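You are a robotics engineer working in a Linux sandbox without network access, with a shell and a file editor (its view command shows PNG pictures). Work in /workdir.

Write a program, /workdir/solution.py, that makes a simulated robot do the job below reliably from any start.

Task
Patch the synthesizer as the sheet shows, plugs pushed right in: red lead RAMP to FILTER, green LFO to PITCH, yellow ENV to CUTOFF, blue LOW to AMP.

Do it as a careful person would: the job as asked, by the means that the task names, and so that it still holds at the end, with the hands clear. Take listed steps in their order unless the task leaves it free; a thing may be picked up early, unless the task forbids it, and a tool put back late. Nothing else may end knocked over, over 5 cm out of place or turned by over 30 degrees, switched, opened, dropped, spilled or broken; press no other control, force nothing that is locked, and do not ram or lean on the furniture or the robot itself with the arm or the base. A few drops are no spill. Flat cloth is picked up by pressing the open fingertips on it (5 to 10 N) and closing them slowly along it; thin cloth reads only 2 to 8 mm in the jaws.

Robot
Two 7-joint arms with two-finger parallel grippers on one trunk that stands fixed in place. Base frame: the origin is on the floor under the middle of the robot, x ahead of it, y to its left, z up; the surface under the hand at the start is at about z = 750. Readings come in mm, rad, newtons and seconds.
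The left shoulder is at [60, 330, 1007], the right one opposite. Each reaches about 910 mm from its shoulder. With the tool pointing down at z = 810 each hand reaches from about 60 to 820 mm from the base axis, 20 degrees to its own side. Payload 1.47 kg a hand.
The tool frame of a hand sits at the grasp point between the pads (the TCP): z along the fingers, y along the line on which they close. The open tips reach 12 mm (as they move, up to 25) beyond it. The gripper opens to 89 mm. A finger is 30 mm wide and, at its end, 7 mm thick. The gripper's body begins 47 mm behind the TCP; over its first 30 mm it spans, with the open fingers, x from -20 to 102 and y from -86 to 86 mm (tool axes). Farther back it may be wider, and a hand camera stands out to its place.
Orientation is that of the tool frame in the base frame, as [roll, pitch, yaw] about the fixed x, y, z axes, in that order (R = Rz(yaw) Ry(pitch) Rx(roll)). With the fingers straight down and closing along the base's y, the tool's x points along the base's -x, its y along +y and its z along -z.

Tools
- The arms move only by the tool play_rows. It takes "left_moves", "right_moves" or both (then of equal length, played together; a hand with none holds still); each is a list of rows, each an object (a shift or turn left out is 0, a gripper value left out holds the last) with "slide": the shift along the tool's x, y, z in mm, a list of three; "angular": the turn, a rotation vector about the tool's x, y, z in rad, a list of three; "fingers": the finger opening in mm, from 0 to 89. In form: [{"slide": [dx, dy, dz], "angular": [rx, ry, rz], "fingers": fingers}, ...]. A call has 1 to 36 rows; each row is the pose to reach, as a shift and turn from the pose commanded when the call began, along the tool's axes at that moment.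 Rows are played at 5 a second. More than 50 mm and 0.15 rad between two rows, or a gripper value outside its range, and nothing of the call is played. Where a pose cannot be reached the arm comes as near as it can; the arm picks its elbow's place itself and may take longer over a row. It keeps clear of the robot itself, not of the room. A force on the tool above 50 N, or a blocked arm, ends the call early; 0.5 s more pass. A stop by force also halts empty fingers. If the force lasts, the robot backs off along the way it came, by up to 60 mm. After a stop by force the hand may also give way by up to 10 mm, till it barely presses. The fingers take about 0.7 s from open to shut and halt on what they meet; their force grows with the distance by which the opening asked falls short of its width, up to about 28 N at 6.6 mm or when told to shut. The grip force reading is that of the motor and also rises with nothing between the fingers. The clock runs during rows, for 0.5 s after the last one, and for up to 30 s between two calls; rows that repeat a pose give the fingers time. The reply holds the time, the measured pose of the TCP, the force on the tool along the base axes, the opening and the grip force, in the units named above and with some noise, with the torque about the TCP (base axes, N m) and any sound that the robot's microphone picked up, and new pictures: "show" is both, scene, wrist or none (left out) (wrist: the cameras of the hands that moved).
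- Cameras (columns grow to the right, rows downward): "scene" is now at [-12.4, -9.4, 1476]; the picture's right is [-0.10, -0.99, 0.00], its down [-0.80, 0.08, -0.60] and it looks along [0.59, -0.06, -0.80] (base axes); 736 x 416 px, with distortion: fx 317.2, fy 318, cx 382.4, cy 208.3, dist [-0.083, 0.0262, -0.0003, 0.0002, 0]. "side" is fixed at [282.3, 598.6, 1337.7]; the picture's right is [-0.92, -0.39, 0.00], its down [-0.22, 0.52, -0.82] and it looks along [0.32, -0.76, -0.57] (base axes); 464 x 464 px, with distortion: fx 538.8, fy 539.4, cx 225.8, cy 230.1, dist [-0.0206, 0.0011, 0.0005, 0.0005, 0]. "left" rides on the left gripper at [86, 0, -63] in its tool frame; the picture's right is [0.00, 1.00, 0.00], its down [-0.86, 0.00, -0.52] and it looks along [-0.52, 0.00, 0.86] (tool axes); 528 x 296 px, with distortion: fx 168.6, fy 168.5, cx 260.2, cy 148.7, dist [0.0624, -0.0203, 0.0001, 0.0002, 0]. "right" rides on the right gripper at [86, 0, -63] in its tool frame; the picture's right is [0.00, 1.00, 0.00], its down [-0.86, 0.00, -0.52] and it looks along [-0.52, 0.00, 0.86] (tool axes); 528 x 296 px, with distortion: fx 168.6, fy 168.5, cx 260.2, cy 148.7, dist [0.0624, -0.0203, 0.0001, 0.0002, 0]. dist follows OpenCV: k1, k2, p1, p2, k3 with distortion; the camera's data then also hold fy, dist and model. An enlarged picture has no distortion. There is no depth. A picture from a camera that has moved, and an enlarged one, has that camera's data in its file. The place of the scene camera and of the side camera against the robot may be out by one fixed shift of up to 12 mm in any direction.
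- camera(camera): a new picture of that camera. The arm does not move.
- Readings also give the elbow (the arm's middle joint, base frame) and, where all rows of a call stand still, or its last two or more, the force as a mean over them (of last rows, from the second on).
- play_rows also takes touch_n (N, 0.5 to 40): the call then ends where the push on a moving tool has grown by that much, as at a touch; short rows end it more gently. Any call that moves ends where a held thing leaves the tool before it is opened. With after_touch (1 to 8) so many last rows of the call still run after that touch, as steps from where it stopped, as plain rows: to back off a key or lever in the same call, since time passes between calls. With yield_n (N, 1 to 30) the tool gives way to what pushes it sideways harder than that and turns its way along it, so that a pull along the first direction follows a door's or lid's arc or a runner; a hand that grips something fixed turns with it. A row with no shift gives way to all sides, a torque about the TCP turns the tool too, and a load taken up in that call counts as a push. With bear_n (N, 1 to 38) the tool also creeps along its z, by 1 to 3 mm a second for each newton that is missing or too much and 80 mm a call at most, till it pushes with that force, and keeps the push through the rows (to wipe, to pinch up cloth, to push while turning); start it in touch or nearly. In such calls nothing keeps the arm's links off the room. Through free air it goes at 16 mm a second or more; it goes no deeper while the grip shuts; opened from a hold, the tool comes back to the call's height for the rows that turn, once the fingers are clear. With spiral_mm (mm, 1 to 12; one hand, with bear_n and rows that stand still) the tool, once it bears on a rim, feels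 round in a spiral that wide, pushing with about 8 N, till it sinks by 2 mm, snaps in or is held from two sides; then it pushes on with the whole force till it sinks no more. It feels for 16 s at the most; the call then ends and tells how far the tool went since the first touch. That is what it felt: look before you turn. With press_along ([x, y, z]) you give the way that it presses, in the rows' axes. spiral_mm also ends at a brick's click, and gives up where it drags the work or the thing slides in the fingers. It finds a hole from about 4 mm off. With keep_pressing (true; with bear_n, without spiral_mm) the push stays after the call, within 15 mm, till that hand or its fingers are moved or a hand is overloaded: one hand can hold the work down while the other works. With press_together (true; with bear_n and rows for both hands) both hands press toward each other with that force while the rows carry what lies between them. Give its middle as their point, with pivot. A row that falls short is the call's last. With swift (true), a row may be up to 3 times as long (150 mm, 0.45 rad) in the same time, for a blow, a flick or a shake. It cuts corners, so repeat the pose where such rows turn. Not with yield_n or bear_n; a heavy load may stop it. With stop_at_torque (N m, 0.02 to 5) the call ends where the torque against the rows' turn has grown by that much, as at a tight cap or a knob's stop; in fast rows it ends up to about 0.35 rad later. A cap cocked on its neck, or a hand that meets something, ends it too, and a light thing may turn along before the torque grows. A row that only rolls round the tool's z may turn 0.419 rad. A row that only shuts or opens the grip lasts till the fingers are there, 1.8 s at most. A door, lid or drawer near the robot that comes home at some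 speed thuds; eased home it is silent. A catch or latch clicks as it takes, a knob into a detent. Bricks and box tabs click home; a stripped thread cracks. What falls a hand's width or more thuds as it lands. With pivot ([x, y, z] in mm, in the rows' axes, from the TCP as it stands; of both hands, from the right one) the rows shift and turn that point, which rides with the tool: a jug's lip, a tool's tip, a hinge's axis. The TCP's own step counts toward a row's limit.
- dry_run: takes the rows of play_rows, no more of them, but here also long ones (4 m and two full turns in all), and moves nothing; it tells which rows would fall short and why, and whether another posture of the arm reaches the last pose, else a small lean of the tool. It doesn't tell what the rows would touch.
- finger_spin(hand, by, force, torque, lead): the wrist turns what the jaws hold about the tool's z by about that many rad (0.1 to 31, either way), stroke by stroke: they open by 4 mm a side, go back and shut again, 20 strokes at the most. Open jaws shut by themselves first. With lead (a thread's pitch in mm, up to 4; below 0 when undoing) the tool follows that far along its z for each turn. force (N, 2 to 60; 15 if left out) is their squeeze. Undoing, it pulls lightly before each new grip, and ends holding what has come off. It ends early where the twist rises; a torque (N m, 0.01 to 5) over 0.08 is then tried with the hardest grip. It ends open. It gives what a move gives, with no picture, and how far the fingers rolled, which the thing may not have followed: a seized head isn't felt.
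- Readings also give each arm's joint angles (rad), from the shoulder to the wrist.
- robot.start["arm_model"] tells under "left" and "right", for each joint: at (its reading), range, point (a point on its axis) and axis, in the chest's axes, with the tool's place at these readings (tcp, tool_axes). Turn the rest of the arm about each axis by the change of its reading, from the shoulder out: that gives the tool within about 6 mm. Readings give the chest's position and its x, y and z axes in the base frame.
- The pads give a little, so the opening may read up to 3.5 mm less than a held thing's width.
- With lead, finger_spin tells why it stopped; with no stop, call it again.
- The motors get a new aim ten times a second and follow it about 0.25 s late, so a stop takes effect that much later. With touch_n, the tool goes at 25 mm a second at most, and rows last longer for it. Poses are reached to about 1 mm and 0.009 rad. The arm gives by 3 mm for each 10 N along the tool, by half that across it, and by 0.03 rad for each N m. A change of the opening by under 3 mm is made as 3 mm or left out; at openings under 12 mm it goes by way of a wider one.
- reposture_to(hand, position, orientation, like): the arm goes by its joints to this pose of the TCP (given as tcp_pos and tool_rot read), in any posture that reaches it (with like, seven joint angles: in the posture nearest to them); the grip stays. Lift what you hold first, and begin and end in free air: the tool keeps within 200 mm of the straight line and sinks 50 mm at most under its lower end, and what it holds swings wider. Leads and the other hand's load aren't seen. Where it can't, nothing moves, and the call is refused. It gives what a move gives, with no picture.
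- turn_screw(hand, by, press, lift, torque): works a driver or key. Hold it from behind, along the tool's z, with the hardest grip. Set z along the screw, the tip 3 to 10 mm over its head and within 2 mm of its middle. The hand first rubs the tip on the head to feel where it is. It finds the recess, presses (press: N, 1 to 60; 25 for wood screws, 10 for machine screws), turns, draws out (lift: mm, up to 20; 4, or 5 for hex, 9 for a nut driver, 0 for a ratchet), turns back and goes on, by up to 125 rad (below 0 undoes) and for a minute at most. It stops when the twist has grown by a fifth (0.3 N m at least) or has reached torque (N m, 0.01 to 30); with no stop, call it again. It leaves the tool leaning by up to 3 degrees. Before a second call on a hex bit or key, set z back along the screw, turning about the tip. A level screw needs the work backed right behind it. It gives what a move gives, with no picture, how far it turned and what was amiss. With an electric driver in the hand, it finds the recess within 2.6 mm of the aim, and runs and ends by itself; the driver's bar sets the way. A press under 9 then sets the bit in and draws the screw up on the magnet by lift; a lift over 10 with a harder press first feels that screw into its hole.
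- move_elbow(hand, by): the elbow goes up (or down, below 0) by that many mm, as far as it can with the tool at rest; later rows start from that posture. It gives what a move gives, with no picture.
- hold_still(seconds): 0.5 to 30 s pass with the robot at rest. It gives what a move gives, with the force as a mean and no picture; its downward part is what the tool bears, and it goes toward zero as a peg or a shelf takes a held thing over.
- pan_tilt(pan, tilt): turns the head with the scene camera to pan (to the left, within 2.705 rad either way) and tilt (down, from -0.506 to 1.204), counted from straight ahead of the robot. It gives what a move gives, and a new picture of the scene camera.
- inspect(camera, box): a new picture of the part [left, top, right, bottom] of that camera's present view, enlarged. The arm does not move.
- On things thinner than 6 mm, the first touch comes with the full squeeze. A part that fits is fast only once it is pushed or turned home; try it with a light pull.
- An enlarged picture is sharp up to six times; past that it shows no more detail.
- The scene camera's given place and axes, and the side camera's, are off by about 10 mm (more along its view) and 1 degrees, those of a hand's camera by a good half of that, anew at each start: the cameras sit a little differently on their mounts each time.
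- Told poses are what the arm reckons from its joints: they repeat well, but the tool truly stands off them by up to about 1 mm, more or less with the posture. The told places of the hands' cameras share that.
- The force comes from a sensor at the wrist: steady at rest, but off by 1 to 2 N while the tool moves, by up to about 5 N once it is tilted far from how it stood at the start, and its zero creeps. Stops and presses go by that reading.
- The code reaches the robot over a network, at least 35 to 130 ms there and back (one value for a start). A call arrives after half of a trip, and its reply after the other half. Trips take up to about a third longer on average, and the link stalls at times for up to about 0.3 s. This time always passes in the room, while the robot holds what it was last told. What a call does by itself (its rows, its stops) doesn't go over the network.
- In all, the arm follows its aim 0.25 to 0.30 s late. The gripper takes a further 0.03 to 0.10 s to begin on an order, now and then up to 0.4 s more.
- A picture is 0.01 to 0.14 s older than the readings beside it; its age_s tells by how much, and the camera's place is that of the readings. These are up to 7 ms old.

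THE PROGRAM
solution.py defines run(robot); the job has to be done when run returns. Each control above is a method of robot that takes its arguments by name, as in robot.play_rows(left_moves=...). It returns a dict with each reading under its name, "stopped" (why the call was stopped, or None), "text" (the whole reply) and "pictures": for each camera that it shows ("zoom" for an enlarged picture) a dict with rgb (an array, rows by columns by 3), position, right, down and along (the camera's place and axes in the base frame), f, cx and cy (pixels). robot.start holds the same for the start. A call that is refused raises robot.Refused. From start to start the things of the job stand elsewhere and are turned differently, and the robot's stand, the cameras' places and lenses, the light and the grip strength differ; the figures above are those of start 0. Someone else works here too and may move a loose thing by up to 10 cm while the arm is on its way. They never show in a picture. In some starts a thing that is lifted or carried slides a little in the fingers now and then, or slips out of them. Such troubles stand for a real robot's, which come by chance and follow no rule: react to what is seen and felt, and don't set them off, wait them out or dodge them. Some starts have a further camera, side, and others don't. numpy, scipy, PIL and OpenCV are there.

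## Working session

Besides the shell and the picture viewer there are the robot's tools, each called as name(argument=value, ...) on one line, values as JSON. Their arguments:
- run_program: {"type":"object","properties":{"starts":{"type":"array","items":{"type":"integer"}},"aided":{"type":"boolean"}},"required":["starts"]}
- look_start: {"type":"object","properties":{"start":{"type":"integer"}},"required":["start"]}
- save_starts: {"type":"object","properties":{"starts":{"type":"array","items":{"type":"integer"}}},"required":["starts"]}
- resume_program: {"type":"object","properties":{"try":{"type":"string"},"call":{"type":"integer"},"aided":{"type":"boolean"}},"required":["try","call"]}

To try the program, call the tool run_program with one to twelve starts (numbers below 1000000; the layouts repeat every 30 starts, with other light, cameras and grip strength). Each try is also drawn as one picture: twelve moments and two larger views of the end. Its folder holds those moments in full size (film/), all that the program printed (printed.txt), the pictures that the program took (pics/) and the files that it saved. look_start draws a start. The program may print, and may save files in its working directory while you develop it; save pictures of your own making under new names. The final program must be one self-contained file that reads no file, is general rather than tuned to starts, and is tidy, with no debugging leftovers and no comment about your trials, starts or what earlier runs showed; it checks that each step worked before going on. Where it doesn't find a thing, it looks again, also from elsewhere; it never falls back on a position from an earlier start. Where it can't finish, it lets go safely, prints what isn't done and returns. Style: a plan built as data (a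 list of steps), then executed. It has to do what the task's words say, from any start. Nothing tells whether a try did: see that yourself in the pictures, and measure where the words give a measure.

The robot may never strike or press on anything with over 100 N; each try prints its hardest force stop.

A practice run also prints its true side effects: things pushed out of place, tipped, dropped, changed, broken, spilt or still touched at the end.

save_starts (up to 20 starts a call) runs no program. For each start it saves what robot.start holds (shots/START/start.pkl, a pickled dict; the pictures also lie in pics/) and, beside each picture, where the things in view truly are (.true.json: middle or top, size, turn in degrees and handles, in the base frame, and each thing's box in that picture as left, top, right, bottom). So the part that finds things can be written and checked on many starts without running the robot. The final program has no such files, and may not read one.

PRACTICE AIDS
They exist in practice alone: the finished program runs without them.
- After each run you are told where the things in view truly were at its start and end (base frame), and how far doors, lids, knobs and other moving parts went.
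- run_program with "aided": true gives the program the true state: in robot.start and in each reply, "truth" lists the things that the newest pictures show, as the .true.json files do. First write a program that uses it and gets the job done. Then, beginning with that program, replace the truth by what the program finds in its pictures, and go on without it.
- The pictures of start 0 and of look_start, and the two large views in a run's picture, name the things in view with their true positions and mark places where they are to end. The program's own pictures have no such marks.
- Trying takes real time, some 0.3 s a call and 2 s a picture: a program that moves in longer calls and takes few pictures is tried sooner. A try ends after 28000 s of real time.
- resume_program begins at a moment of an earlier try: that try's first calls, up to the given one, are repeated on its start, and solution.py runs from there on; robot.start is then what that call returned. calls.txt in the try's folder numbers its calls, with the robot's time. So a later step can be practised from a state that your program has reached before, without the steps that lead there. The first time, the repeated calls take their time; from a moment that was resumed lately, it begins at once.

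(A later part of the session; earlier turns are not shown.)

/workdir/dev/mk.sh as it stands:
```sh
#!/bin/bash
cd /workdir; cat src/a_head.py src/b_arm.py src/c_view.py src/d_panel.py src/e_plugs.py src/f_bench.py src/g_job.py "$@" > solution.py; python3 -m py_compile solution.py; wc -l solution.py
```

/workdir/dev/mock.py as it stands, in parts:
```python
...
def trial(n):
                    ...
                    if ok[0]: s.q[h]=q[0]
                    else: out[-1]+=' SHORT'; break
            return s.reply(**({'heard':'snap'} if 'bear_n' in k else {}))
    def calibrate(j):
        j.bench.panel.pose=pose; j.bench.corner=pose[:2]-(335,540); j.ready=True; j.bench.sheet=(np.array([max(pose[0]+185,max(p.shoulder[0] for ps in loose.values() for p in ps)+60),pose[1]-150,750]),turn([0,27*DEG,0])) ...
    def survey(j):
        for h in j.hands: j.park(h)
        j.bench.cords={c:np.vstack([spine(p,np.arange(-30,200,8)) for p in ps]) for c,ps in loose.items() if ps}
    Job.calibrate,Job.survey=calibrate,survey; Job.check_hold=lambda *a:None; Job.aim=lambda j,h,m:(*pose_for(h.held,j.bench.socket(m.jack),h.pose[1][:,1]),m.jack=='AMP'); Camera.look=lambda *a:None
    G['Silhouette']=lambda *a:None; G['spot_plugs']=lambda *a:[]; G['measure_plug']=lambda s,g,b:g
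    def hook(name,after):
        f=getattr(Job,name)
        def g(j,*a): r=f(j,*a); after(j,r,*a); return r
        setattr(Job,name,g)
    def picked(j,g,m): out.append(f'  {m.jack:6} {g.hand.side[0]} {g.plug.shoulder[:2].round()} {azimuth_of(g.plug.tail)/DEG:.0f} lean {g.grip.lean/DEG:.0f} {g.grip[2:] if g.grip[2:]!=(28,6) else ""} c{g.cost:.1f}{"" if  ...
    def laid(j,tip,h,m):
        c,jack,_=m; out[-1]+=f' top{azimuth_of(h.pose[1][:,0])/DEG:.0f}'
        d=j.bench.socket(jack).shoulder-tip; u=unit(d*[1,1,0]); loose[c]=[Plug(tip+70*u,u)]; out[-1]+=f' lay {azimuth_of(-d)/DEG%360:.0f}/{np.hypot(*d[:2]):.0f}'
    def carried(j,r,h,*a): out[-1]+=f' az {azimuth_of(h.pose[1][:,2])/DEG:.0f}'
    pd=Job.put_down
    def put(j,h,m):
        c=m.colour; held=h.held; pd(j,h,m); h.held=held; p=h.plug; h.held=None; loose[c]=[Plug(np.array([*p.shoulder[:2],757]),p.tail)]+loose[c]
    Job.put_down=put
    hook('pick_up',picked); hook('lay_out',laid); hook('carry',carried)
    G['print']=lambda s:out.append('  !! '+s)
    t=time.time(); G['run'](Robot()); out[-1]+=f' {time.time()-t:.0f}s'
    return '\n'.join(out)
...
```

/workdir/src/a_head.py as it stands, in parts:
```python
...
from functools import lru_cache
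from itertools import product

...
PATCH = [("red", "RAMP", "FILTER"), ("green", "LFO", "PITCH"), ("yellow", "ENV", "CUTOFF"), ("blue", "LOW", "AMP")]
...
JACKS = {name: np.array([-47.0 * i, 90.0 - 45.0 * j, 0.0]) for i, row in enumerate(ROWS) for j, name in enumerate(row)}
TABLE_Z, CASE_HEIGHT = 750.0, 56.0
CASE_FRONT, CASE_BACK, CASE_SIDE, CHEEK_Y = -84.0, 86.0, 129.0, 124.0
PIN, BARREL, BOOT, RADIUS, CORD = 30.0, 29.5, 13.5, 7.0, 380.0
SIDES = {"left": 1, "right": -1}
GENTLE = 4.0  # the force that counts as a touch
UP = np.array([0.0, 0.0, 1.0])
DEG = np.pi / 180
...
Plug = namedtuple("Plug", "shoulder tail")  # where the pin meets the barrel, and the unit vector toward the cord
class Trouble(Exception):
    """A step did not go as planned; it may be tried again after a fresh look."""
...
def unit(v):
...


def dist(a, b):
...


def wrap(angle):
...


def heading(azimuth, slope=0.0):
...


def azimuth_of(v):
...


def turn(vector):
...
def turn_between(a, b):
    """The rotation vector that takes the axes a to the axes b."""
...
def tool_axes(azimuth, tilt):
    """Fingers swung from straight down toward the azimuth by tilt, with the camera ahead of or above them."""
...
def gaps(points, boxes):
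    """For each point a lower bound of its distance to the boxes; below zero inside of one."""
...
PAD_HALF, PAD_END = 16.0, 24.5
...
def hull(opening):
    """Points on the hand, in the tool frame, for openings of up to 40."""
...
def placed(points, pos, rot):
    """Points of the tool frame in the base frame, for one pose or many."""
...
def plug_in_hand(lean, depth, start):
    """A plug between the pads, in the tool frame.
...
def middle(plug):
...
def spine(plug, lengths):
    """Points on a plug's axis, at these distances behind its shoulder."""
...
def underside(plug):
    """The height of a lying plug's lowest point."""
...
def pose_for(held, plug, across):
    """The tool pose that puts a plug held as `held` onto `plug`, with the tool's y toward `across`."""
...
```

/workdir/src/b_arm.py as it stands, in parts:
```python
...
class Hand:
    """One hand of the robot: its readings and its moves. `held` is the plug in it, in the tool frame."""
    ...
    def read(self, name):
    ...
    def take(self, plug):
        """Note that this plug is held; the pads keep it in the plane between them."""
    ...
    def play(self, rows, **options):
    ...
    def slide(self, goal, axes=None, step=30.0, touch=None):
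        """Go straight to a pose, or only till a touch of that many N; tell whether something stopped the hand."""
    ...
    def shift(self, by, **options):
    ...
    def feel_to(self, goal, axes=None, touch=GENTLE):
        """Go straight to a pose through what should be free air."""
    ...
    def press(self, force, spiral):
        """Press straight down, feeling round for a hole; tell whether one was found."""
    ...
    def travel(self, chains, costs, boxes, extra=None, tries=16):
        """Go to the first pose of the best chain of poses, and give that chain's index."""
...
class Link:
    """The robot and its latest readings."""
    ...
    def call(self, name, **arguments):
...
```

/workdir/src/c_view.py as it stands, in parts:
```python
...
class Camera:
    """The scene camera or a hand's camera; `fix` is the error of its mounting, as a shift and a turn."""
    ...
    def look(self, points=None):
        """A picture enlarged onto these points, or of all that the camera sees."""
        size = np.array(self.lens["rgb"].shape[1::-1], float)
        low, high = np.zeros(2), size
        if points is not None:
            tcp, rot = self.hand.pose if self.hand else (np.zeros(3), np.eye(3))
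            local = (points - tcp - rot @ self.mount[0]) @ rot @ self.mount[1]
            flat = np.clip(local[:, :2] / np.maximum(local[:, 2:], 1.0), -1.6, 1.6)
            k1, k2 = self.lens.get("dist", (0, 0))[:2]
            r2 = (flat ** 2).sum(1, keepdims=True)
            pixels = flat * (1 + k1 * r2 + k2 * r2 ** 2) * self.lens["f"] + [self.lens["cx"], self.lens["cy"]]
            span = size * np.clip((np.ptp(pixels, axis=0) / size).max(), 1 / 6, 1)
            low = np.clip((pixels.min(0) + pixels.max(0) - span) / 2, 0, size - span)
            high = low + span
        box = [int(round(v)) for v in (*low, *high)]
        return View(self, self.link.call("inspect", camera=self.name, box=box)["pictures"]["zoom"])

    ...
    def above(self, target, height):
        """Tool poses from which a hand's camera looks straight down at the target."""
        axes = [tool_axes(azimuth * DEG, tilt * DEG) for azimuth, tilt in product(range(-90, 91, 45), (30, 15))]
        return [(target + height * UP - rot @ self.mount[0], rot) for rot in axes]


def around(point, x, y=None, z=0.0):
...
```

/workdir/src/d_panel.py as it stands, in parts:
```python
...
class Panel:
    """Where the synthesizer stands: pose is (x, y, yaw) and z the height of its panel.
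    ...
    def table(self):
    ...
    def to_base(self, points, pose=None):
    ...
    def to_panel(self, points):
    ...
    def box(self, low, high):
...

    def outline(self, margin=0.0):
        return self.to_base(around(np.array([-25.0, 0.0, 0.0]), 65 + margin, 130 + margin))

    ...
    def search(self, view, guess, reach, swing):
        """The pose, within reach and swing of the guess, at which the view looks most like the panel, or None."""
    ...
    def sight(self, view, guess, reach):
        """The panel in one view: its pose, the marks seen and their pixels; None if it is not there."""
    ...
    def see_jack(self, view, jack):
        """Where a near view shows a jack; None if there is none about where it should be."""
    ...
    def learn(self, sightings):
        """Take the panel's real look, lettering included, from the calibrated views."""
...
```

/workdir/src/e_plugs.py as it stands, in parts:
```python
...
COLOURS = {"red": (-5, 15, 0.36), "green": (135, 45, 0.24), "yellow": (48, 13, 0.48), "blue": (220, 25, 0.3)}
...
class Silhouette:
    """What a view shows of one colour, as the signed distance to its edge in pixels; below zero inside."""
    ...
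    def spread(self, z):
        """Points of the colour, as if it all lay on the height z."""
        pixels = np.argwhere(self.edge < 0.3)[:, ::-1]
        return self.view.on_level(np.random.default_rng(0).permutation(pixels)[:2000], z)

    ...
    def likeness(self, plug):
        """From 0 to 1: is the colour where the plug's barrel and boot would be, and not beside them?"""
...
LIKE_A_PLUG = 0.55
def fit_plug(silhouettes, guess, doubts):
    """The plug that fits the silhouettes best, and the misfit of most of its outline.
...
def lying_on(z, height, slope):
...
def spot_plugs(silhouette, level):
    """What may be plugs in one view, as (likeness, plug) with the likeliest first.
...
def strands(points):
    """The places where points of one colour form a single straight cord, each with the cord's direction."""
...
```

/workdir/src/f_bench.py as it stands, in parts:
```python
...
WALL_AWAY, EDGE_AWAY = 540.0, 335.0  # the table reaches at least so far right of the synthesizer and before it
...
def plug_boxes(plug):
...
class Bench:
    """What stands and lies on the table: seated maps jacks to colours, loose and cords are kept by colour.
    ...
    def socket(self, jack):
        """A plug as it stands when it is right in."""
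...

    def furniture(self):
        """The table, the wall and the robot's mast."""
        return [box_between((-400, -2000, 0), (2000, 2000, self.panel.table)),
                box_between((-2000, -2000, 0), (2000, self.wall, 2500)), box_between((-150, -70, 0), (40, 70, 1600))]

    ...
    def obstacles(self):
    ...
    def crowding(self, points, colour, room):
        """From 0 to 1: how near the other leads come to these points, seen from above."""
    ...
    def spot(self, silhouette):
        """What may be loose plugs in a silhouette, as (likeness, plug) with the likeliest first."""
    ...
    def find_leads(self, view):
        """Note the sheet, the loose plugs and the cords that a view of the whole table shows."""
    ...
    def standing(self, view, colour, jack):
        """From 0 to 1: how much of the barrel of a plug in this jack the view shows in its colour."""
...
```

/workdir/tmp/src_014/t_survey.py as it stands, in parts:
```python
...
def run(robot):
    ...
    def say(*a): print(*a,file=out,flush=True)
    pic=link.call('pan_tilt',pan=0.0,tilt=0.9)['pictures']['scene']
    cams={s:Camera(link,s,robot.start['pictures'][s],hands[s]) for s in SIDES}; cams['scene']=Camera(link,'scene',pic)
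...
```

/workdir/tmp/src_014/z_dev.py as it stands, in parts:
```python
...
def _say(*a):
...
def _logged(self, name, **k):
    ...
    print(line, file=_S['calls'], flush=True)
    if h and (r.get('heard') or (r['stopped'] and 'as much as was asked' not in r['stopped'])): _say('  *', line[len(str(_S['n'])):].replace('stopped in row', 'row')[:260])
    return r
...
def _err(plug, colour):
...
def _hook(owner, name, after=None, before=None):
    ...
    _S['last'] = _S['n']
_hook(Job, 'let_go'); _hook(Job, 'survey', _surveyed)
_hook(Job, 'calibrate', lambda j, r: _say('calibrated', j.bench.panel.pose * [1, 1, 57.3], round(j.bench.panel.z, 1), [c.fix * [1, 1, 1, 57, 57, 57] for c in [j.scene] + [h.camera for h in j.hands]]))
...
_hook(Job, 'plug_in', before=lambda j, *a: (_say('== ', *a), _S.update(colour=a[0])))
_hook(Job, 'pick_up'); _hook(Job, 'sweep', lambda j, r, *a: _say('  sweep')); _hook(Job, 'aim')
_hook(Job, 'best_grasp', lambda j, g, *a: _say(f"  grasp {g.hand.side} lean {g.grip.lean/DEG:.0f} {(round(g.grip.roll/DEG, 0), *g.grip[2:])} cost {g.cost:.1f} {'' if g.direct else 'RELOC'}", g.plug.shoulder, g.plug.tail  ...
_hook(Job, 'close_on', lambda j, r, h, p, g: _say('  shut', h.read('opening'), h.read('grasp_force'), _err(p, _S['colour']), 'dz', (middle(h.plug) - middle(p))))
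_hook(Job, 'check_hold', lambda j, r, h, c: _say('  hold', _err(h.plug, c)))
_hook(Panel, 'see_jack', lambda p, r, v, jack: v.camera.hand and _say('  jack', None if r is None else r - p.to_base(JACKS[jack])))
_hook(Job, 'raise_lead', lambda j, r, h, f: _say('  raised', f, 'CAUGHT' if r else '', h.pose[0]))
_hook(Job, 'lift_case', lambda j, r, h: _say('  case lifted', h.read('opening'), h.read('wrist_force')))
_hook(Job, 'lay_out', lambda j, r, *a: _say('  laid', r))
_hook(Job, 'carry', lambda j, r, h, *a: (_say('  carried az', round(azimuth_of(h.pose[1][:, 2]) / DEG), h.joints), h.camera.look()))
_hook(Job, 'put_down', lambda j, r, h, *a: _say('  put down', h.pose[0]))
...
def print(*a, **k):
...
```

```bash
cd /workdir; sed -i 's/permutation(pixels)\[:2000\]/permutation(pixels)[:4000]/' src/e_plugs.py; sed -i 's/product(range(-90, 91, 45), (30, 15))/product(range(-90, 91, 45), (15, 8))/' src/c_view.py; sed -i 's/from itertools import product/from itertools import cycle, product/' src/a_head.py
cat > src/g_job.py <<'E'


# ---------------------------------------------------------------- ways to hold a plug

Move = namedtuple("Move", "colour jack partner tied")  # partner: the lead's other jack; tied: its plug is in
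Grip = namedtuple("Grip", "lean roll opening depth")
Grasp = namedtuple("Grasp", "cost hand plug grip direct")  # direct: the plug can be pushed in from this grip

LEANS = {9: 0.0, 15: 0.2, 3: 0.5, 21: 0.8, -12: 1.0, -25: 2.0, 180: 1.0, 195: 1.5}  # in degrees, with their costs
PAD_START = 5.0  # from the plug's shoulder to the pads
RELEASE = 24.0   # the opening that lets go of a seated plug
HANG = 1210.0    # the height of the hand at which a lead hangs free
DETOUR = 7.0     # the cost of putting a plug down to take it anew
TETHER = 320.0   # how far a held plug's boot may go from that of the seated one


def held_with(grip):
    return plug_in_hand(grip.lean, grip.depth, PAD_START)


def grip_pose(grip, plug):
    level = np.cross(plug.tail, UP) * np.sign(np.cos(grip.lean))
    return pose_for(held_with(grip), plug, turn(plug.tail * grip.roll) @ level)


def grip_chain(grip, plug):
    """Two poses from which the hand's camera sees a plug from either side, and the pose that grips it."""
    pos, rot = grip_pose(grip, plug)
    return [(pos + rot @ [0, aside, -125], rot) for aside in (35, -35)] + [(pos, rot)]


def grips_for(plug, boxes, floor):
    """For each lean the grip that stands clearest of the things around a plug, with its cost."""
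    for lean, lean_cost in LEANS.items():
        ways = []
        for roll, opening, depth in product((0, 10, -10), (28, 20), (6.0, 3.5)):
            grip = Grip(lean * DEG, roll * DEG, opening, depth)
            pos, rot = grip_pose(grip, plug)
            points = placed(hull(opening), pos + np.outer((0, 20, 50), UP), rot)
            gap = gaps(points, boxes).min()
            if gap > 0.5 and points[..., 2].min() > floor:
                ways.append((abs(roll) / 10 + (28 - opening) / 10 + (6 - depth) / 2 + max(7 - gap, 0) / 2, grip))
        if ways:
            yield min(ways)[0] + lean_cost, min(ways)[1]


def forward(rot):
    """The level direction in which the fingers point."""
    return unit(rot[:, 2] * [1, 1, 0])


def way_out(rot):
    """The shift that takes the open fingers off a seated plug."""
    return 12 * UP - 32 * forward(rot)


def loop_side(move):
    """The azimuth on the panel toward which a lead's loop should fall: to the back, or else to the left."""
    side = np.cross(UP, JACKS[move.jack] - JACKS[move.partner])
    return azimuth_of(side * np.sign(side @ [1, 0.3, 0]))


def measure_plug(silhouettes, guess, bench):
    """The plug that several views show near the guess."""
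    plug, _ = fit_plug(silhouettes, guess, lying_on(underside(guess), 10.0, 0.4))
    for level in (bench.panel.table, bench.panel.z):
        if level - 8 < underside(plug) < level + 4:
            plug, _ = fit_plug(silhouettes, plug, lying_on(level, 0.2, 0.2))
    if sum(silhouette.likeness(plug) > LIKE_A_PLUG for silhouette in silhouettes) < 2:
        raise Trouble("the hand's camera does not show the plug where it was seen")
    return plug


# ---------------------------------------------------------------- the job

class Job:
    """The robot at its bench, and the things it can do there.

    misses holds the places and hands of grasps that failed, refusals the jacks and finger directions of
    pushes that failed, and blocked the jacks that a cord may lie on.
    """

    WHOLE_TABLE = around(np.array([560.0, 0.0, 780.0]), 300, 520)
    # Looks at the panel for a hand's camera: azimuths (as for the left hand), tilts, and the distance.
    STATIONS = [((-75, -60, -45), (70, 60), 250), ((-90, -60, -30), (5, 15, 25), 210), ((45, 30, 15), (60, 50), 230)]

    def __init__(self, robot):
        self.link, self.scene, self.pans = Link(robot), None, cycle((0.0, -0.25, 0.25))
        self.hands = left, right = [Hand(self.link, side) for side in SIDES]
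        self.bench = Bench(wall=min(right.read("elbow")[1] - 72, right.arm.point[1, 1] - 135))
        self.ready, self.misses, self.refusals, self.blocked = False, [], [], set()

    def other(self, hand):
        return self.hands[hand is self.hands[0]]

    def boxes(self, hand):
        """All that this hand has to keep clear of."""
        return self.bench.obstacles() + self.other(hand).boxes()

    def park(self, hand):
        """Take an empty hand up and aside, out of the scene camera's view of the table."""
        place = np.array([340.0, hand.sign * 345.0, 1130.0])
        if dist(hand.pose[0], place) > 20:
            if hand.pose[0][2] < TABLE_Z + 190:
                hand.slide(hand.pose[0] * [1, 1, 0] + UP * (TABLE_Z + 200), touch=2 * GENTLE)
            hand.travel([[(place, tool_axes(0, 0))]], [0], self.boxes(hand), tries=30)

    # ---- looking

    def find_panel(self):
        """Search the whole table for the panel; give a view of the table and one of the panel."""
        panel, wide = self.bench.panel, self.scene.look(self.WHOLE_TABLE)
        pose = panel.search(wide, np.array([580.0, 0.0, 0.0]), 330, 40 * DEG)
        if pose is None:
            raise Trouble("the synthesizer is not in view")
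        close = self.scene.look(panel.outline(35, pose))
        sighting = panel.sight(close, pose[:3], 60)
        if sighting is None:
            raise Trouble("the synthesizer's jacks are not in view")
        panel.pose = sighting[0]
        return wide, close

    def views_around(self, hand):
        """Views of the panel from several sides, by a hand's camera."""
        panel = self.bench.panel
        for azimuths, tilts, distance in self.STATIONS:
            ways = list(product(enumerate(azimuths), enumerate(tilts)))
            axes = [tool_axes(panel.yaw + hand.sign * azimuth * DEG, tilt * DEG) for (_, azimuth), (_, tilt) in ways]
            hand.travel([[hand.camera.aim(panel.to_base([-20, 0, 0]), distance, rot)] for rot in axes],
                        [(i + j) / 2 for (i, _), (j, _) in ways], self.boxes(hand))
            yield hand.camera.look(panel.outline(25))
        self.park(hand)

    def calibrate(self):
        """Look at the panel from all sides, and fit the cameras' mountings to its known pattern."""
        bench = self.bench
        panel = bench.panel = Panel()
        picture = self.link.call("pan_tilt", pan=next(self.pans), tilt=0.9)["pictures"]["scene"]
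        self.scene = Camera(self.link, "scene", picture)
        wide, close = self.find_panel()
        bench.wall = panel.pose[1] - WALL_AWAY
        bench.find_leads(wide)
        seen = [(close, panel.sight(close, panel.pose, 15))]
        views = [view for hand in self.hands for view in self.views_around(hand)]
        poses = [sighting[0] for view in views if (sighting := panel.sight(view, panel.pose, 90))]
        panel.pose = np.median(poses or [panel.pose], 0)
        seen += [(view, panel.sight(view, panel.pose, 25)) for view in views]
        for stage in range(3):
            if stage:
                seen = [(view, panel.sight(view, panel.pose, 15)) for view, _ in seen]
            sightings = [(view, *sighting[1:]) for view, sighting in seen if sighting]
            counts = Counter(view.camera for view, _, _ in sightings)
            if not counts[self.scene] or min(counts[hand.camera] for hand in self.hands) < 2:
                raise Trouble("the panel was seen too seldom to calibrate the cameras")
            if panel.calibrate(sightings) > panel.TOLERANCE:
                raise Trouble("the views of the panel do not agree")
            if stage == 1:
                panel.learn(sightings)
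        bench.edge, bench.wall = panel.pose[:2] - (EDGE_AWAY, WALL_AWAY)
        self.ready = True

    def survey(self):
        """See where the synthesizer and the leads are and which plugs are in. If that fails, calibrate anew."""
        bench, self.ready = self.bench, False
        wide, close = self.find_panel()
        for jack, colour in list(bench.seated.items()):
            if bench.standing(close, colour, jack) < 0.25 and bench.panel.see_jack(close, jack) is not None:
                del bench.seated[jack]
        bench.find_leads(wide)
        self.ready = True

    def take_stock(self):
        """Open the hands, take them clear and look at the table."""
        for hand in self.hands:
            if not 18 < hand.read("opening") < 40:
                hand.grip(30)
            self.park(hand)
        if self.ready:
            self.survey()

    def look_down(self, target, height, size):
        """Look straight down at a place with the hand that gets there best; give that hand and the view."""
        def effort(hand):
            chains = [[pose] for pose in hand.camera.above(target, height)]
            return hand.efforts(chains, self.boxes(hand)).min() - hand.sign * self.bench.panel.to_panel(target)[1] / 100

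        hand = min(self.hands, key=effort)
        self.park(self.other(hand))
        poses = hand.camera.above(target, height)
        hand.travel([[pose] for pose in poses], np.zeros(len(poses)), self.boxes(hand))
        return hand, hand.camera.look(around(target, size))

    def seek(self, colour):
        """Look round the synthesizer from above for a loose plug; give the likeliest."""
        bench, spotted = self.bench, []
        for x, y in ((-60, 0), (60, 190), (60, -190), (-220, 190), (-220, -190)):
            target = bench.panel.to_base([x, y, -CASE_HEIGHT])
            hand, view = self.look_down(target, 400, 190)
            spotted += [(likeness, plug) for likeness, plug in bench.spot(Silhouette(view, colour, target))
                        if dist(plug.shoulder, target) < 260]
            if any(likeness > LIKE_A_PLUG for likeness, _ in spotted):
                break
        self.park(hand)
        if not spotted:
            raise Trouble(f"no loose {colour} plug is to be seen")
        return max(spotted, key=lambda item: item[0])[1]

    # ---- planning

    def seats(self, held, move):
        """Poses that seat a held plug and leave the fingers a way out: their costs, and chains that lead to them.

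        A lead's loop falls ahead of the hand that brings its second plug, and should not cover a jack still needed.
        """
        bench, costs, chains = self.bench, [], []
        case, things = bench.case() + bench.furniture(), bench.things()
        things += plug_boxes(bench.socket(move.partner)) * move.tied
        loop_weight = (3 if move.tied else 0.5) * (move.colour != PATCH[-1][0])
        for azimuth in np.arange(-105, 106, 7.5) * DEG:
            pos, rot = pose_for(held, bench.socket(move.jack), heading(bench.panel.yaw + azimuth - np.pi / 2))
            points = placed(hull(RELEASE), pos + np.outer((0, 0.5, 1), way_out(rot)), rot)
            gap = min(gaps(points, things).min(), 3 * gaps(points, case).min())
            if gap > 2:
                refused = sum(jack == move.jack and way @ forward(rot) > 0.9 for jack, way in self.refusals)
                astray = max(abs(azimuth - loop_side(move)) - 40 * DEG, 0)
                costs.append(max(12 - gap, 0) / 4 + loop_weight * astray + min(refused, 2))
                chains.append([(pos + 110 * UP, rot), (pos, rot)])
        return np.array(costs), chains

    def seat_cost(self, hand, lean, move):
        """The cost of going on to the jack with a plug held at this lean; DETOUR at the most."""
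        costs, chains = self.seats(plug_in_hand(lean, 6.0, PAD_START), move)
        return min([DETOUR, *(costs + hand.efforts(chains, self.bench.obstacles()))])

    def missed(self, plug):
        """The hands that have failed to take this plug."""
        return [hand for place, hand in self.misses if dist(place, middle(plug)) < 18]

    def best_grasp(self, hands, plugs, move):
        """The best way for one of the hands to take one of the plugs, straight to the jack if it can; or None.

        A lead that may run under the synthesizer is left to the hand on its side, so that the other can help.
        """
        bench, ways = self.bench, []
        for plug in plugs:
            pads = spine(plug, (5, 20, 35))[:, None] + np.outer((-12, 0, 12), unit(np.cross(plug.tail, UP)))
            cost = 6 * bench.crowding(pads.reshape(-1, 3), move.colour, 14) + 2 * len(self.missed(plug))
            floor, boxes = min(bench.panel.table, underside(plug)) + 0.3, bench.case() + bench.things(plug)
            ways += [(cost + more, plug, grip) for more, grip in grips_for(plug, boxes, floor)]
        grasps = []
        for hand in hands:
            efforts = hand.efforts([grip_chain(grip, plug) for _, plug, grip in ways], self.boxes(hand))
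            seat_cost = lru_cache(None)(lambda lean: self.seat_cost(hand, lean, move))
            for (cost, plug, grip), effort in zip(ways, efforts):
                if effort < np.inf:
                    across = not move.tied and hand.sign * bench.panel.to_panel(plug.shoulder)[1] < -20
                    cost += effort + seat_cost(grip.lean) + 3 * across + 2 * (hand in self.missed(plug))
                    grasps.append(Grasp(cost, hand, plug, grip, seat_cost(grip.lean) < DETOUR))
        return min(grasps, key=lambda grasp: grasp.cost, default=None)

    def lying_costs(self, plugs, move):
        """How poor each of these places on the table is for a plug that is to be taken up for this move."""
        bench, grip = self.bench, Grip(12 * DEG, 0.0, 28, 6.0)
        chains = [grip_chain(grip, plug) for plug in plugs]
        costs = np.min([hand.efforts(chains, bench.obstacles()) + self.seat_cost(hand, grip.lean, move)
                        for hand in self.hands], 0)
        for i, plug in enumerate(plugs):
            line = spine(plug, np.linspace(-PIN, 90, 7))
            edge = min(line[:, :2].min(0) - (bench.edge, bench.wall + 120))
            gap = gaps(line, bench.case()).min()
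            costs[i] += 5 * bench.crowding(line, move.colour, 50) + max(30 - edge, 0) / 20 + max(80 - gap, 0) / 15
            costs[i] += np.inf if edge < 0 or gap < 10 else 0
        return costs

    # ---- taking hold

    def pick_up(self, move):
        """Take a loose plug, or its cord if there is no way to grip the plug.

        Give the hand, and whether it can go on to the jack.
        """
        bench, colour = self.bench, move.colour
        plugs = bench.loose[colour] = bench.loose[colour] or [self.seek(colour)]
        grasp = self.best_grasp(self.hands, [plug for plug in plugs if len(self.missed(plug)) < 2], move)
        if grasp is None:
            plug = min(plugs, key=lambda plug: len(self.missed(plug)))
            away = 65 + 20 * len(self.missed(plug))
            self.misses.append((middle(plug), None))
            hand = self.pinch(middle(plug), [colour], away, 90)
            if hand is None:
                raise Trouble(f"there is no way to take hold of the {colour} lead")
            return hand, False
        hand, seen = grasp.hand, grasp.plug
        self.misses.append((middle(seen), hand))
        chain = grip_chain(grasp.grip, seen)
        hand.travel([chain], [0], self.boxes(hand))

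        def look(plug, size):
            return Silhouette(hand.camera.look(around(middle(plug), size)), colour, plug.shoulder)

        silhouettes = [look(seen, 60)]
        hand.slide(*chain[1])
        silhouettes.append(look(seen, 60))
        spotted = [plug for likeness, plug in spot_plugs(silhouettes[1], lambda _: underside(seen))
                   if likeness > LIKE_A_PLUG]
        guess = min(spotted, key=lambda plug: dist(middle(plug), middle(seen)), default=seen)
        plug = measure_plug(silhouettes, guess, bench)
        bench.loose[colour] = [plug] + [other for other in plugs if other is not seen]
        grasp = self.best_grasp([hand], [plug], move)
        if grasp is None:
            raise Trouble(f"there is no room for the fingers round the {colour} plug")
        pos, rot = grip_pose(grasp.grip, plug)
        if np.linalg.norm(turn_between(hand.pose[1], rot)) > 0.5:
            hand.travel([[(pos + 120 * UP, rot), (pos, rot)]], [0], self.boxes(hand))
        hand.slide(pos + 100 * UP, rot)
        hand.grip(grasp.grip.opening)
        hand.feel_to(pos + 35 * UP, rot)
        self.close_on(hand, measure_plug(silhouettes + [look(plug, 45)], plug, bench), grasp.grip)
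        return hand, grasp.direct

    def close_on(self, hand, plug, grip):
        """Lower the open fingers round a plug, feeling for what it lies on, and shut them."""
        pos, rot = grip_pose(grip, plug)
        hand.feel_to(pos + 12 * UP, rot)
        clearance = placed(hull(grip.opening), pos, rot)[:, 2].min() - underside(plug)
        if hand.slide(pos - UP * (clearance + 2.5) * (clearance < 2.5), rot, step=1.5, touch=GENTLE):
            early = hand.pose[0][2] - (pos[2] - clearance)
            if early > 3.5:
                raise Trouble("a finger came down on something beside the plug")
            plug = Plug(plug.shoulder + UP * early, plug.tail)
            hand.shift(UP * 1.0)
        opening = hand.grip(0)
        if abs(opening - 2 * RADIUS) > 2.5:
            raise Trouble(f"the fingers shut to {opening:.1f} mm, which is not a plug's barrel")
        hand.take(plug)

    def pinch(self, target, colours, away, slack):
        """Pinch a cord of one of these colours, about `away` from the target; give the hand, or None if none is there.

        The hand then counts as holding a plug that lies at the target, in line with the cord.
        """
        bench, ways = self.bench, []
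        hand, view = self.look_down(target, 240, away + 60)
        points = {colour: Silhouette(view, colour, target).spread(target[2]) for colour in COLOURS}
        coloured, boxes = np.vstack(list(points.values())), bench.case() + bench.things()
        for point, along in (strand for colour in colours for strand in strands(points[colour])):
            along = along * np.copysign(1, along @ (point - target))
            plug = Plug(point - along * (dist(point, target) + BARREL / 2), along)
            pos, off = point * [1, 1, 0] + UP * (bench.floor(point) + PAD_END + 8), abs(dist(point, target) - away)
            for rot in (tool_axes(azimuth_of(along) + back, 0) for back in (0, np.pi) if off < slack):
                x, y, _ = np.abs((coloured - point) @ rot).T
                crowded = ((x < PAD_HALF + 3) & (y > 6) & (y < RELEASE / 2 + 10)).sum() > 10
                gap = gaps(placed(hull(RELEASE), pos + np.outer((0, 20, 50), UP), rot), boxes).min()
                if gap > 0.5:
                    ways.append((off / 15 + 4 * crowded + max(6 - gap, 0) / 2, pos, rot, plug))
        if not ways:
            return None
        costs, places, axes, plugs = zip(*sorted(ways, key=lambda way: way[0])[:40])
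        best = hand.travel([[(pos + 120 * UP, rot), (pos, rot)] for pos, rot in zip(places, axes)], costs,
                           self.boxes(hand))
        hand.grip(RELEASE)
        hand.feel_to(places[best], axes[best])
        hand.shift(-12 * UP, step=1.0, touch=GENTLE)
        hand.shift(0.7 * UP)
        if not 1.5 < hand.grip(0) < 2 * RADIUS + 2:
            raise Trouble("the fingers missed the cord")
        hand.take(plugs[best])
        return hand

    def clear_jack(self, jack):
        """If a cord lies across a jack, lift it and let it fall to the back."""
        self.blocked.remove(jack)
        hand = self.pinch(self.bench.socket(jack).shoulder, set(self.bench.seated.values()), 0, 14)
        if hand is not None:
            hand.shift(120 * UP, step=6.0, touch=GENTLE)
            hand.shift(110 * heading(self.bench.panel.yaw), step=6.0, touch=GENTLE)
            hand.grip(30)
            hand.shift(80 * UP, touch=GENTLE)

    # ---- freeing a lead

    def raise_lead(self, hand, force):
        """Lift the held plug till its lead hangs, turning about the shoulder; tell whether the cord caught."""
        while hand.pose[0][2] < HANG - 10:
            pos, rot = hand.pose
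            if pos[2] < TABLE_Z + 140:
                goal = pos * [1, 1, 0] + UP * (TABLE_Z + 150), rot
            else:
                arm = pos - hand.arm.point[1]
                angle = min(HANG - pos[2], 110) / np.hypot(*arm[:2])
                swing = turn(unit(np.cross(arm, UP)) * angle)
                goal = pos - arm + swing @ arm, swing @ rot
            if hand.slide(*goal, step=12.0, touch=force):
                hand.shift(-15 * UP)
                return True
            if hand.pose[0][2] < pos[2] + 5:
                break
        return False

    def lift_case(self, hand):
        """Take the front end of the cheek on this hand's side, and raise the synthesizer off its front feet."""
        panel = self.bench.panel
        pos, rot = panel.to_base([CASE_FRONT - 25, hand.sign * CHEEK_Y, -14]), tool_axes(panel.yaw + np.pi, 0)
        hand.travel([[(pos + 110 * UP, rot), (pos, rot)]], [0], self.boxes(hand))
        hand.feel_to(pos, rot)
        if not hand.slide(pos - 18 * rot[:, 0], rot, step=1.5, touch=2.0) or not 7 < hand.grip(0) < 14:
            raise Trouble("the hand found no hold on the synthesizer's cheek")
        hand.shift(12 * UP, step=2.0)

    def lower_case(self, hand):
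        hand.shift(-12 * UP, step=2.0)
        hand.grip(30)
        hand.shift(15 * hand.pose[1][:, 0])
        self.park(hand)

    def free_lead(self, hand):
        """Lift a lead clear of the table. If it runs under the synthesizer, the other hand tips that up."""
        taken_at, helper = hand.pose, self.other(hand)
        if not self.raise_lead(hand, GENTLE):
            return
        try:
            self.lift_case(helper)
            try:
                caught = self.raise_lead(hand, GENTLE)
            finally:
                self.lower_case(helper)
            if caught and self.raise_lead(hand, 12.0):
                raise Trouble("the cord is caught")
        except Trouble:
            self.set_down(hand, *taken_at)
            raise

    # ---- carrying

    def tied_to(self, hand, point, length):
        """A cost for poses that take the held plug's boot farther than length from a point, or turn it down."""
        def cost(pos, rot):
            boot, tail = placed(spine(hand.held, [BARREL + BOOT]), pos, rot)[:, 0], rot @ hand.held.tail
            return np.maximum(dist(boot, point) - length, 0) / 8 + 3 * np.maximum(-tail[:, 2] - 0.2, 0)
        return cost

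    def hanging_from(self, hand):
        """A cost for poses from which the hanging lead would drag on the table or sweep over the synthesizer."""
        top = 200 if self.bench.seated else 25
        zones = self.bench.things() + [self.bench.panel.box((-110, -150, -60), (110, 150, top))]

        def cost(pos, rot):
            cord = placed(spine(hand.held, [90]), pos, rot) - np.outer((150, 280, 400), UP)
            return np.maximum(30 - gaps(cord, zones).min(1), 0) / 30 + np.maximum(HANG - 50 - pos[:, 2], 0) / 20
        return cost

    def across_cord(self, seats, end):
        """A cost for each seating pose in which the hand would stand over the cord that trails to this end."""
        angles = np.array([abs(wrap(azimuth_of(end - pos) - azimuth_of(-rot[:, 2]))) for _, (pos, rot) in seats])
        return np.maximum(75 * DEG - angles, 0) * 5

    def lay_out(self, hand, move):
        """Lay the hanging lead's far end on the free table, with its tail toward the jack."""
        bench, ways = self.bench, []
        floor = bench.socket(move.jack).shoulder * [1, 1, 0] + UP * (bench.panel.table + RADIUS)
        bearings = np.arange(-54, 55, 9) * DEG
        ends = [Plug(floor - 225 * tail, tail) for tail in map(heading, bench.panel.yaw + bearings)]
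        costs = self.lying_costs(ends, Move(move.colour, move.partner, move.jack, True)) + np.abs(bearings) / 2
        seat_costs, seats = self.seats(hand.held, move)
        seat_costs += hand.efforts(seats, self.boxes(hand))
        for cost, end in zip(costs, ends):
            onward, ahead = min([(2 * DETOUR, 0.0), *zip(seat_costs + self.across_cord(seats, end.shoulder),
                                                         (azimuth_of(rot[:, 2]) for _, (_, rot) in seats))])
            for part in (1.0, 0.5, 0.0) if cost < np.inf else ():
                tip = (spine(end, [-PIN - 20])[0] - 110 * heading(part * ahead)) * [1, 1, 0]
                chain = [(tip + along * end.tail + z * UP, tool_axes(part * ahead, 30 * DEG))
                         for along, z in ((-30, HANG - 20), (60, 1075), (160, 990))]
                ways.append((chain, cost + onward - part, end))
        if not ways:
            raise Trouble("there is no free place for the lead's far end")
        chains, costs, ends = zip(*sorted(ways, key=lambda way: way[1]))
        best = hand.travel(chains, costs, self.boxes(hand), self.hanging_from(hand))
        hand.play([{}] * 8)
        for pose in chains[best][1:]:
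            hand.slide(*pose, step=15.0)
        bench.loose[move.colour] = [ends[best]]

    def carry(self, hand, move):
        """Bring the held plug upright over its jack."""
        costs, chains = self.seats(hand.held, move)
        if move.tied:
            tie = self.tied_to(hand, self.bench.boot(move.partner), TETHER)
        else:
            end = spine(self.bench.loose[move.colour][0], [-PIN - 20])[0]
            costs, tie = costs + self.across_cord(chains, end), self.tied_to(hand, end, CORD - 30)
        hand.travel(chains, costs, self.boxes(hand), tie)

    def set_down(self, hand, pos, rot):
        """Lower the held plug to about this pose, till it touches, and let go."""
        if hand.held is not None:
            if hand.pose[0][2] > pos[2] + 60:
                hand.slide(pos + 50 * UP, rot, step=12.0, touch=GENTLE)
            hand.slide(pos - 5 * UP, rot, step=3.0, touch=GENTLE)
            hand.shift(UP * 1.5)
            hand.grip(28)

    def put_down(self, hand, move):
        """Lay the held plug on the free table, where it is easy to take again, and let go."""
        bench, now, boot = self.bench, hand.plug, self.bench.boot(move.partner)
        plugs = [Plug(bench.panel.to_base([x, y, RADIUS - CASE_HEIGHT]), heading(azimuth * DEG))
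                 for x, y, azimuth in product(range(-290, -49, 40), range(-320, 321, 40), (-35, 0, 35))]
        plugs = [plug for plug in plugs if gaps(spine(plug, (0, 45, 90)), bench.case()).min() > 40
                 and (not move.tied or dist(spine(plug, [BARREL + BOOT])[0], boot) < TETHER - 70)]
        away = np.array([dist(plug.shoulder, now.shoulder) / 200 + dist(plug.tail, now.tail) / 2 for plug in plugs])
        for other in bench.loose[move.colour]:
            away += [abs(170 - dist(plug.shoulder, other.shoulder)) / 40 for plug in plugs]
        near = np.argsort(away)[:80]
        plugs = [plugs[i] for i in near]
        costs = np.minimum(away[near] + self.lying_costs(plugs, move), 50)
        poses = [pose_for(hand.held, plug, np.cross(plug.tail, UP) * np.sign(hand.held.tail[0])) for plug in plugs]
        best = hand.travel([[(pos + 110 * UP, rot), (pos, rot)] for pos, rot in poses], costs, self.boxes(hand),
                           self.tied_to(hand, boot, TETHER) if move.tied else None)
        self.set_down(hand, *poses[best])

    # ---- pushing in

    def aim(self, hand, move):
        """See that the plug is still between the pads and where the jack is; give the pose that seats the plug."""
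        plug, place = hand.plug, self.bench.socket(move.jack).shoulder
        silhouette = Silhouette(hand.camera.look(around(middle(plug), 25, 25, 25)), move.colour, plug.shoulder)
        if (silhouette.depth(spine(plug, np.linspace(5, BARREL, 6))) < 0).mean() < 0.5:
            raise Trouble(f"the hand does not hold the {move.colour} plug by its barrel")
        view = hand.camera.look(around(place, 55))
        seen = self.bench.panel.see_jack(view, move.jack)
        if min(Silhouette(view, colour, place).depth(place[None])[0] for colour in COLOURS) < 12:
            self.blocked.add(move.jack)
        elif seen is None:
            raise Trouble(f"the {move.jack} jack is not where it was")
        return pose_for(hand.held, Plug(place if seen is None else seen, UP), hand.pose[1][:, 1])

    def find_hole(self, hand, pos, rot):
        """Feel the pin's tip into the jack, so lightly that the plug does not turn between the pads."""
        for aside in (0, 6, -6):
            start = pos + aside * forward(rot)
            hand.slide(start + (PIN + 5) * UP, rot, step=4.0, touch=GENTLE)
            if not hand.slide(start + 15 * UP, rot, step=0.8, touch=3.0):
                return False
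            if hand.press(GENTLE, 7):
                return True
            hand.shift(6 * UP)
        return False

    def snaps(self, hand):
        """Push the plug down firmly; tell whether it was heard to snap home."""
        hand.press(25, 5)
        return "snap" in str(self.link.last.get("heard"))

    def push_home(self, hand, pos):
        """Push the plug right in. If it stops just short, a cord may be under a finger: grip higher and push again."""
        if self.snaps(hand):
            return True
        if not -2.5 < hand.pose[0][2] - pos[2] < 12:
            return False
        plug = hand.plug
        hand.grip(RELEASE - 4)
        hand.shift(7 * UP)
        if abs(hand.grip(0) - 2 * RADIUS) > 2.5:
            raise Trouble("the plug did not stay in the jack")
        hand.take(plug)
        return self.snaps(hand)

    def insert(self, hand, move):
        """Put the held plug into the jack below it, and let go."""
        pos, rot = self.aim(hand, move)
        self.refusals.append((move.jack, forward(rot)))
        free = not hand.slide(pos + (PIN + 12) * UP, rot, step=12.0, touch=1.5 * GENTLE)
        if not (free and self.find_hole(hand, pos, rot) and self.push_home(hand, pos)):
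            hand.shift(35 * UP, step=4.0)
            hand.slide(pos + 110 * UP, rot)
            raise Trouble(f"the {move.colour} plug did not snap into {move.jack}")
        self.bench.seated[move.jack] = move.colour
        self.blocked.discard(move.jack)
        hand.grip(RELEASE)
        hand.shift(way_out(rot), step=8.0)
        hand.shift(3 * way_out(rot) + 60 * UP, touch=GENTLE)

    def plug_in(self, colour, jack, partner):
        """Put a loose plug of a lead into a jack, or do what has to come first; its other plug belongs into partner."""
        if jack in self.blocked:
            return self.clear_jack(jack)
        move = Move(colour, jack, partner, partner in self.bench.seated)
        hand, direct = self.pick_up(move)
        self.bench.loose[colour] = self.bench.loose[colour][1:]
        try:
            if move.tied:
                hand.shift(100 * UP + 20 * unit(self.bench.boot(partner) - hand.pose[0]), step=12.0, touch=GENTLE)
            else:
                self.free_lead(hand)
                self.bench.loose[colour] = []
                self.lay_out(hand, move)
            self.misses.clear()
            if direct:
                self.carry(hand, move)
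                self.insert(hand, move)
        finally:
            if hand.held is not None:
                self.put_down(hand, move)

    def is_in(self, colour, jack, partner):
        return self.bench.seated.get(jack) == colour

    def is_calibrated(self):
        return self.ready


# ---------------------------------------------------------------- the plan

Step = namedtuple("Step", "text act is_done arguments")
ATTEMPTS = 6


def make_plan():
    """The leads in their order. The jack in the front row comes first: it leaves the far end well clear of the case."""
    plan = [Step("calibrate the cameras on the synthesizer's panel", Job.calibrate, Job.is_calibrated, ())]
    for colour, back, front in PATCH:
        plan += [Step(f"push a {colour} plug into {jack}", Job.plug_in, Job.is_in, (colour, jack, partner))
                 for jack, partner in ((front, back), (back, front))]
    return plan


def run(robot):
    """Carry out the first step that is not done, till all are; a step that fails is tried again."""
    job, plan, attempts = Job(robot), make_plan(), Counter()
    todo = plan
    while todo and attempts[todo[0]] <= ATTEMPTS:
        try:
            job.take_stock()
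            todo = [step for step in plan if not step.is_done(job, *step.arguments)]
            if todo and attempts[todo[0]] < ATTEMPTS:
                todo[0].act(job, *todo[0].arguments)
        except Trouble as trouble:
            print(f"{todo[0].text}: {trouble}")
        attempts.update(todo[:1])
    print("Not done: " + "; ".join(step.text for step in todo) if todo else "The synthesizer is patched.")
E
python3 - <<'E'
def sub(f,a,b):
    s=open(f).read(); assert s.count(a)==1,(f,a,s.count(a)); open(f,'w').write(s.replace(a,b))
sub('src/d_panel.py',"""    def outline(self, margin=0.0):
        return self.to_base(around(np.array([-25.0, 0.0, 0.0]), 65 + margin, 130 + margin))""","""    def outline(self, margin, pose=None):
        return self.to_base(around(np.array([-25.0, 0.0, 0.0]), 65 + margin, 130 + margin), pose)""")
sub('src/f_bench.py',"""    def furniture(self):""","""    def boot(self, jack):
        \"\"\"Where the cord leaves a plug in this jack.\"\"\"
        return self.socket(jack).shoulder + (BARREL + BOOT) * UP

    def furniture(self):""")
sub('src/g_job.py',"self.hands = left, right = [Hand(self.link, side) for side in SIDES]\n","self.hands = [Hand(self.link, side) for side in SIDES]\n        right = self.hands[1]\n")
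f='src/z_dev.py'
sub(f,"_hook(Job, 'let_go'); ","_hook(Job, 'take_stock'); ")
sub(f,"_hook(Job, 'sweep', lambda j, r, *a: _say('  sweep')); ","_hook(Job, 'seek', lambda j, r, c: _say('  sought', r.shoulder, _err(r, c))); _hook(Job, 'pinch', lambda j, h, *a: _say('  pinch', a[0], a[2], h and (h.side, h.pose[0], h.width))); _hook(Job, 'clear_jack'); _hook(Job, 'push_home'); _hook(Job, 'find_hole', lambda j, r, h, p, R: _say('  hole', r, (h.pose[0] - p) @ np.array([forward(R), np.cross(UP, forward(R)), UP]).T)); ")
sub(f,"lambda j, g, *a: _say(f\"  grasp","lambda j, g, *a: _say('  no grasp') if g is None else _say(f\"  grasp")
sub(f,"_hook(Job, 'check_hold', lambda j, r, h, c: _say('  hold', _err(h.plug, c)))\n","")
sub(f,"_hook(Job, 'aim')","_hook(Job, 'aim', lambda j, r, h, m: _say('  hold', _err(h.plug, m.colour), 'CORD' if m.jack in j.blocked else ''))")
sub(f,"_say('  laid', r))","_say('  laid', j.bench.loose[a[1].colour][0].shoulder))")
sub(f,"round(azimuth_of(h.pose[1][:, 2]) / DEG), h.joints), h.camera.look()))","round((azimuth_of(h.pose[1][:, 2]) - j.bench.panel.yaw) / DEG), h.joints),))")
sub(f,"if h and (r.get('heard') or (r['stopped'] and 'as much as was asked' not in r['stopped'])):","if h and (r.get('heard') or k.get('bear_n', 0) > 10 or (r['stopped'] and 'as much as was asked' not in r['stopped'] and 'bear_n' not in k)):")
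f='dev/mock.py'
sub(f,"j.bench.corner=pose[:2]-(335,540);","j.bench.edge,j.bench.wall=pose[:2]-(335,540);")
sub(f,"j.bench.cords={c:np.vstack([spine(p,np.arange(-30,200,8)) for p in ps]) for c,ps in loose.items() if ps}","j.bench.cords={c:cKDTree(np.vstack([np.empty((0,2))]+[spine(p,np.arange(-30,200,8))[:,:2] for p in ps])) for c,ps in loose.items()}")
sub(f,"Job.check_hold=lambda *a:None; Job.aim=lambda j,h,m:(*pose_for(h.held,j.bench.socket(m.jack),h.pose[1][:,1]),m.jack=='AMP');","Job.find_hole=lambda j,h,p,r:(h.slide(p,r),1); Job.aim=lambda j,h,m:pose_for(h.held,j.bench.socket(m.jack),h.pose[1][:,1]);")
sub(f,"def picked(j,g,m): out.append(","def grasped(j,g,*a): j.g=g\n    def picked(j,r,m): g=j.g; out.append(")
sub(f,"""        c,jack,_=m; out[-1]+=f' top{azimuth_of(h.pose[1][:,0])/DEG:.0f}'
        d=j.bench.socket(jack).shoulder-tip; u=unit(d*[1,1,0]); loose[c]=[Plug(tip+70*u,u)]; out[-1]+=f' lay {azimuth_of(-d)/DEG%360:.0f}/{np.hypot(*d[:2]):.0f}'""","""        e=loose[m.colour][0]; loose[m.colour]=[Plug(e.shoulder+25*e.tail,e.tail)]; out[-1]+=f' lay {(azimuth_of(e.tail)-pose[2])/DEG:.0f}'""")
sub(f,"hook('pick_up',picked);","hook('best_grasp',grasped); hook('pick_up',picked);")
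sub(f,"{azimuth_of(h.pose[1][:,2])/DEG:.0f}'\n    pd","{(azimuth_of(h.pose[1][:,2])-pose[2])/DEG:.0f}'\n    pd")
E
nproc; dev/mk.sh src/z_dev.py; time python3 dev/mock.py 0 9 7 29 | sed 's/ ~[01]\..//g'
```

```text
2
1678 solution.py
== 0 [525. -92.   0.] ~2.4
  FILTER l [496. 170.] 4 lean 9  c4.2 lay 0 az -97 ~2.2
  RAMP   r [278. -47.] 0 lean 15  c4.2 az -52 ~2.7
  PITCH  l [373.  50.] -1 lean 9  c4.6 ~2.1 lay -9 az -97 ~2.0
  LFO    l [280.  29.] -9 lean 9  c4.3 az 23 ~2.8
  CUTOFF r [ 524. -291.] 0 lean 9  c4.1 lay -27 az 97 ~2.2
  ENV    r [300. -46.] -27 lean 15  c5.0 az 75 ~2.2
  AMP    r [ 556. -395.] -11 lean 9  c4.1 lay -27 az 105 ~2.5
  LOW    r [300. -91.] -27 lean 15  c4.8 az 98 ~2.4
  !! The synthesizer is patched. 11s
== 9 [597.    75.    -2.98] ~2.3
  FILTER l [465. 388.] 24 lean 9  c4.1 lay 18 az -90 ~2.2
  RAMP   l [359.  71.] 15 lean 9  c4.1 ~3.2 az -82 ~2.1
  PITCH  l [471. 281.] 36 lean 9  c4.6 ~2.0 lay 27 az -83 ~2.2
  LFO    l [372.  86.] 24 lean 9  c4.6 az 23 ~2.2
  CUTOFF r [416.  -6.] 0 lean 9  c4.0 lay 0 az 98 ~2.2
  ENV    r [348.  43.] -3 lean 9  c4.6 ~3.4 az 75 ~2.2
  AMP    r [ 487. -137.] 8 lean 9  c4.0 lay 0 az 98
  LOW    r [346.  -2.] -3 lean 9  c4.0 ~2.4 az 105
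  !! The synthesizer is patched. 11s
== 7 [570.   -23.     2.98] ~2.6
  FILTER l [390. 174.] 25 lean 15  c4.2 lay 0 az -90 ~2.2
  RAMP   r [321.   9.] 3 lean 9  c4.0 az -22 ~2.1
  PITCH  l [584. 184.] -9 lean 9  c4.8 lay 0 az -98 ~2.2
  LFO    l [319.  54.] 3 lean 9  c4.3 az 23 ~2.1
  CUTOFF r [387. -82.] -11 lean 9  c4.1 ~2.0 lay -18 az 97 ~2.2
  ENV    r [332. -19.] -15 lean 9  c4.2 ~2.0 az 75 ~2.3
  AMP    r [ 415. -243.] 7 lean 9  c4.0 lay -18 az 97 ~2.8
  LOW    r [335. -64.] -15 lean 9  c4.0 ~2.3 az 105 ~2.4
  !! The synthesizer is patched. 11s
== 29 [687.   -37.    -3.98] ~2.4
  FILTER l [555. 220.] 24 lean 9  c4.0 lay 0 az -75 ~2.2
  RAMP   l [444.  25.] -4 lean 9  c4.0 ~3.0 az -52 ~2.3
  PITCH  l [484.  84.] -5 lean 9  c4.2 lay 27 az -67 ~2.2
  LFO    l [462. -22.] 23 lean 9  c4.3 az 22 ~2.0
  CUTOFF r [ 533. -188.] 16 lean 9  c4.0 lay 0 az 90 ~2.1
  ENV    r [437. -65.] -4 lean 9  c4.6 ~3.0 az 75 ~2.1
  AMP    r [ 617. -354.] 1 lean 9  c4.0 lay -9 az 90 ~2.4
  LOW    r [439. -79.] -13 lean 9  c4.0 az 97 ~2.3
  !! The synthesizer is patched. 10s
real	0m22.101s
user	0m42.817s
sys	0m0.342s
```

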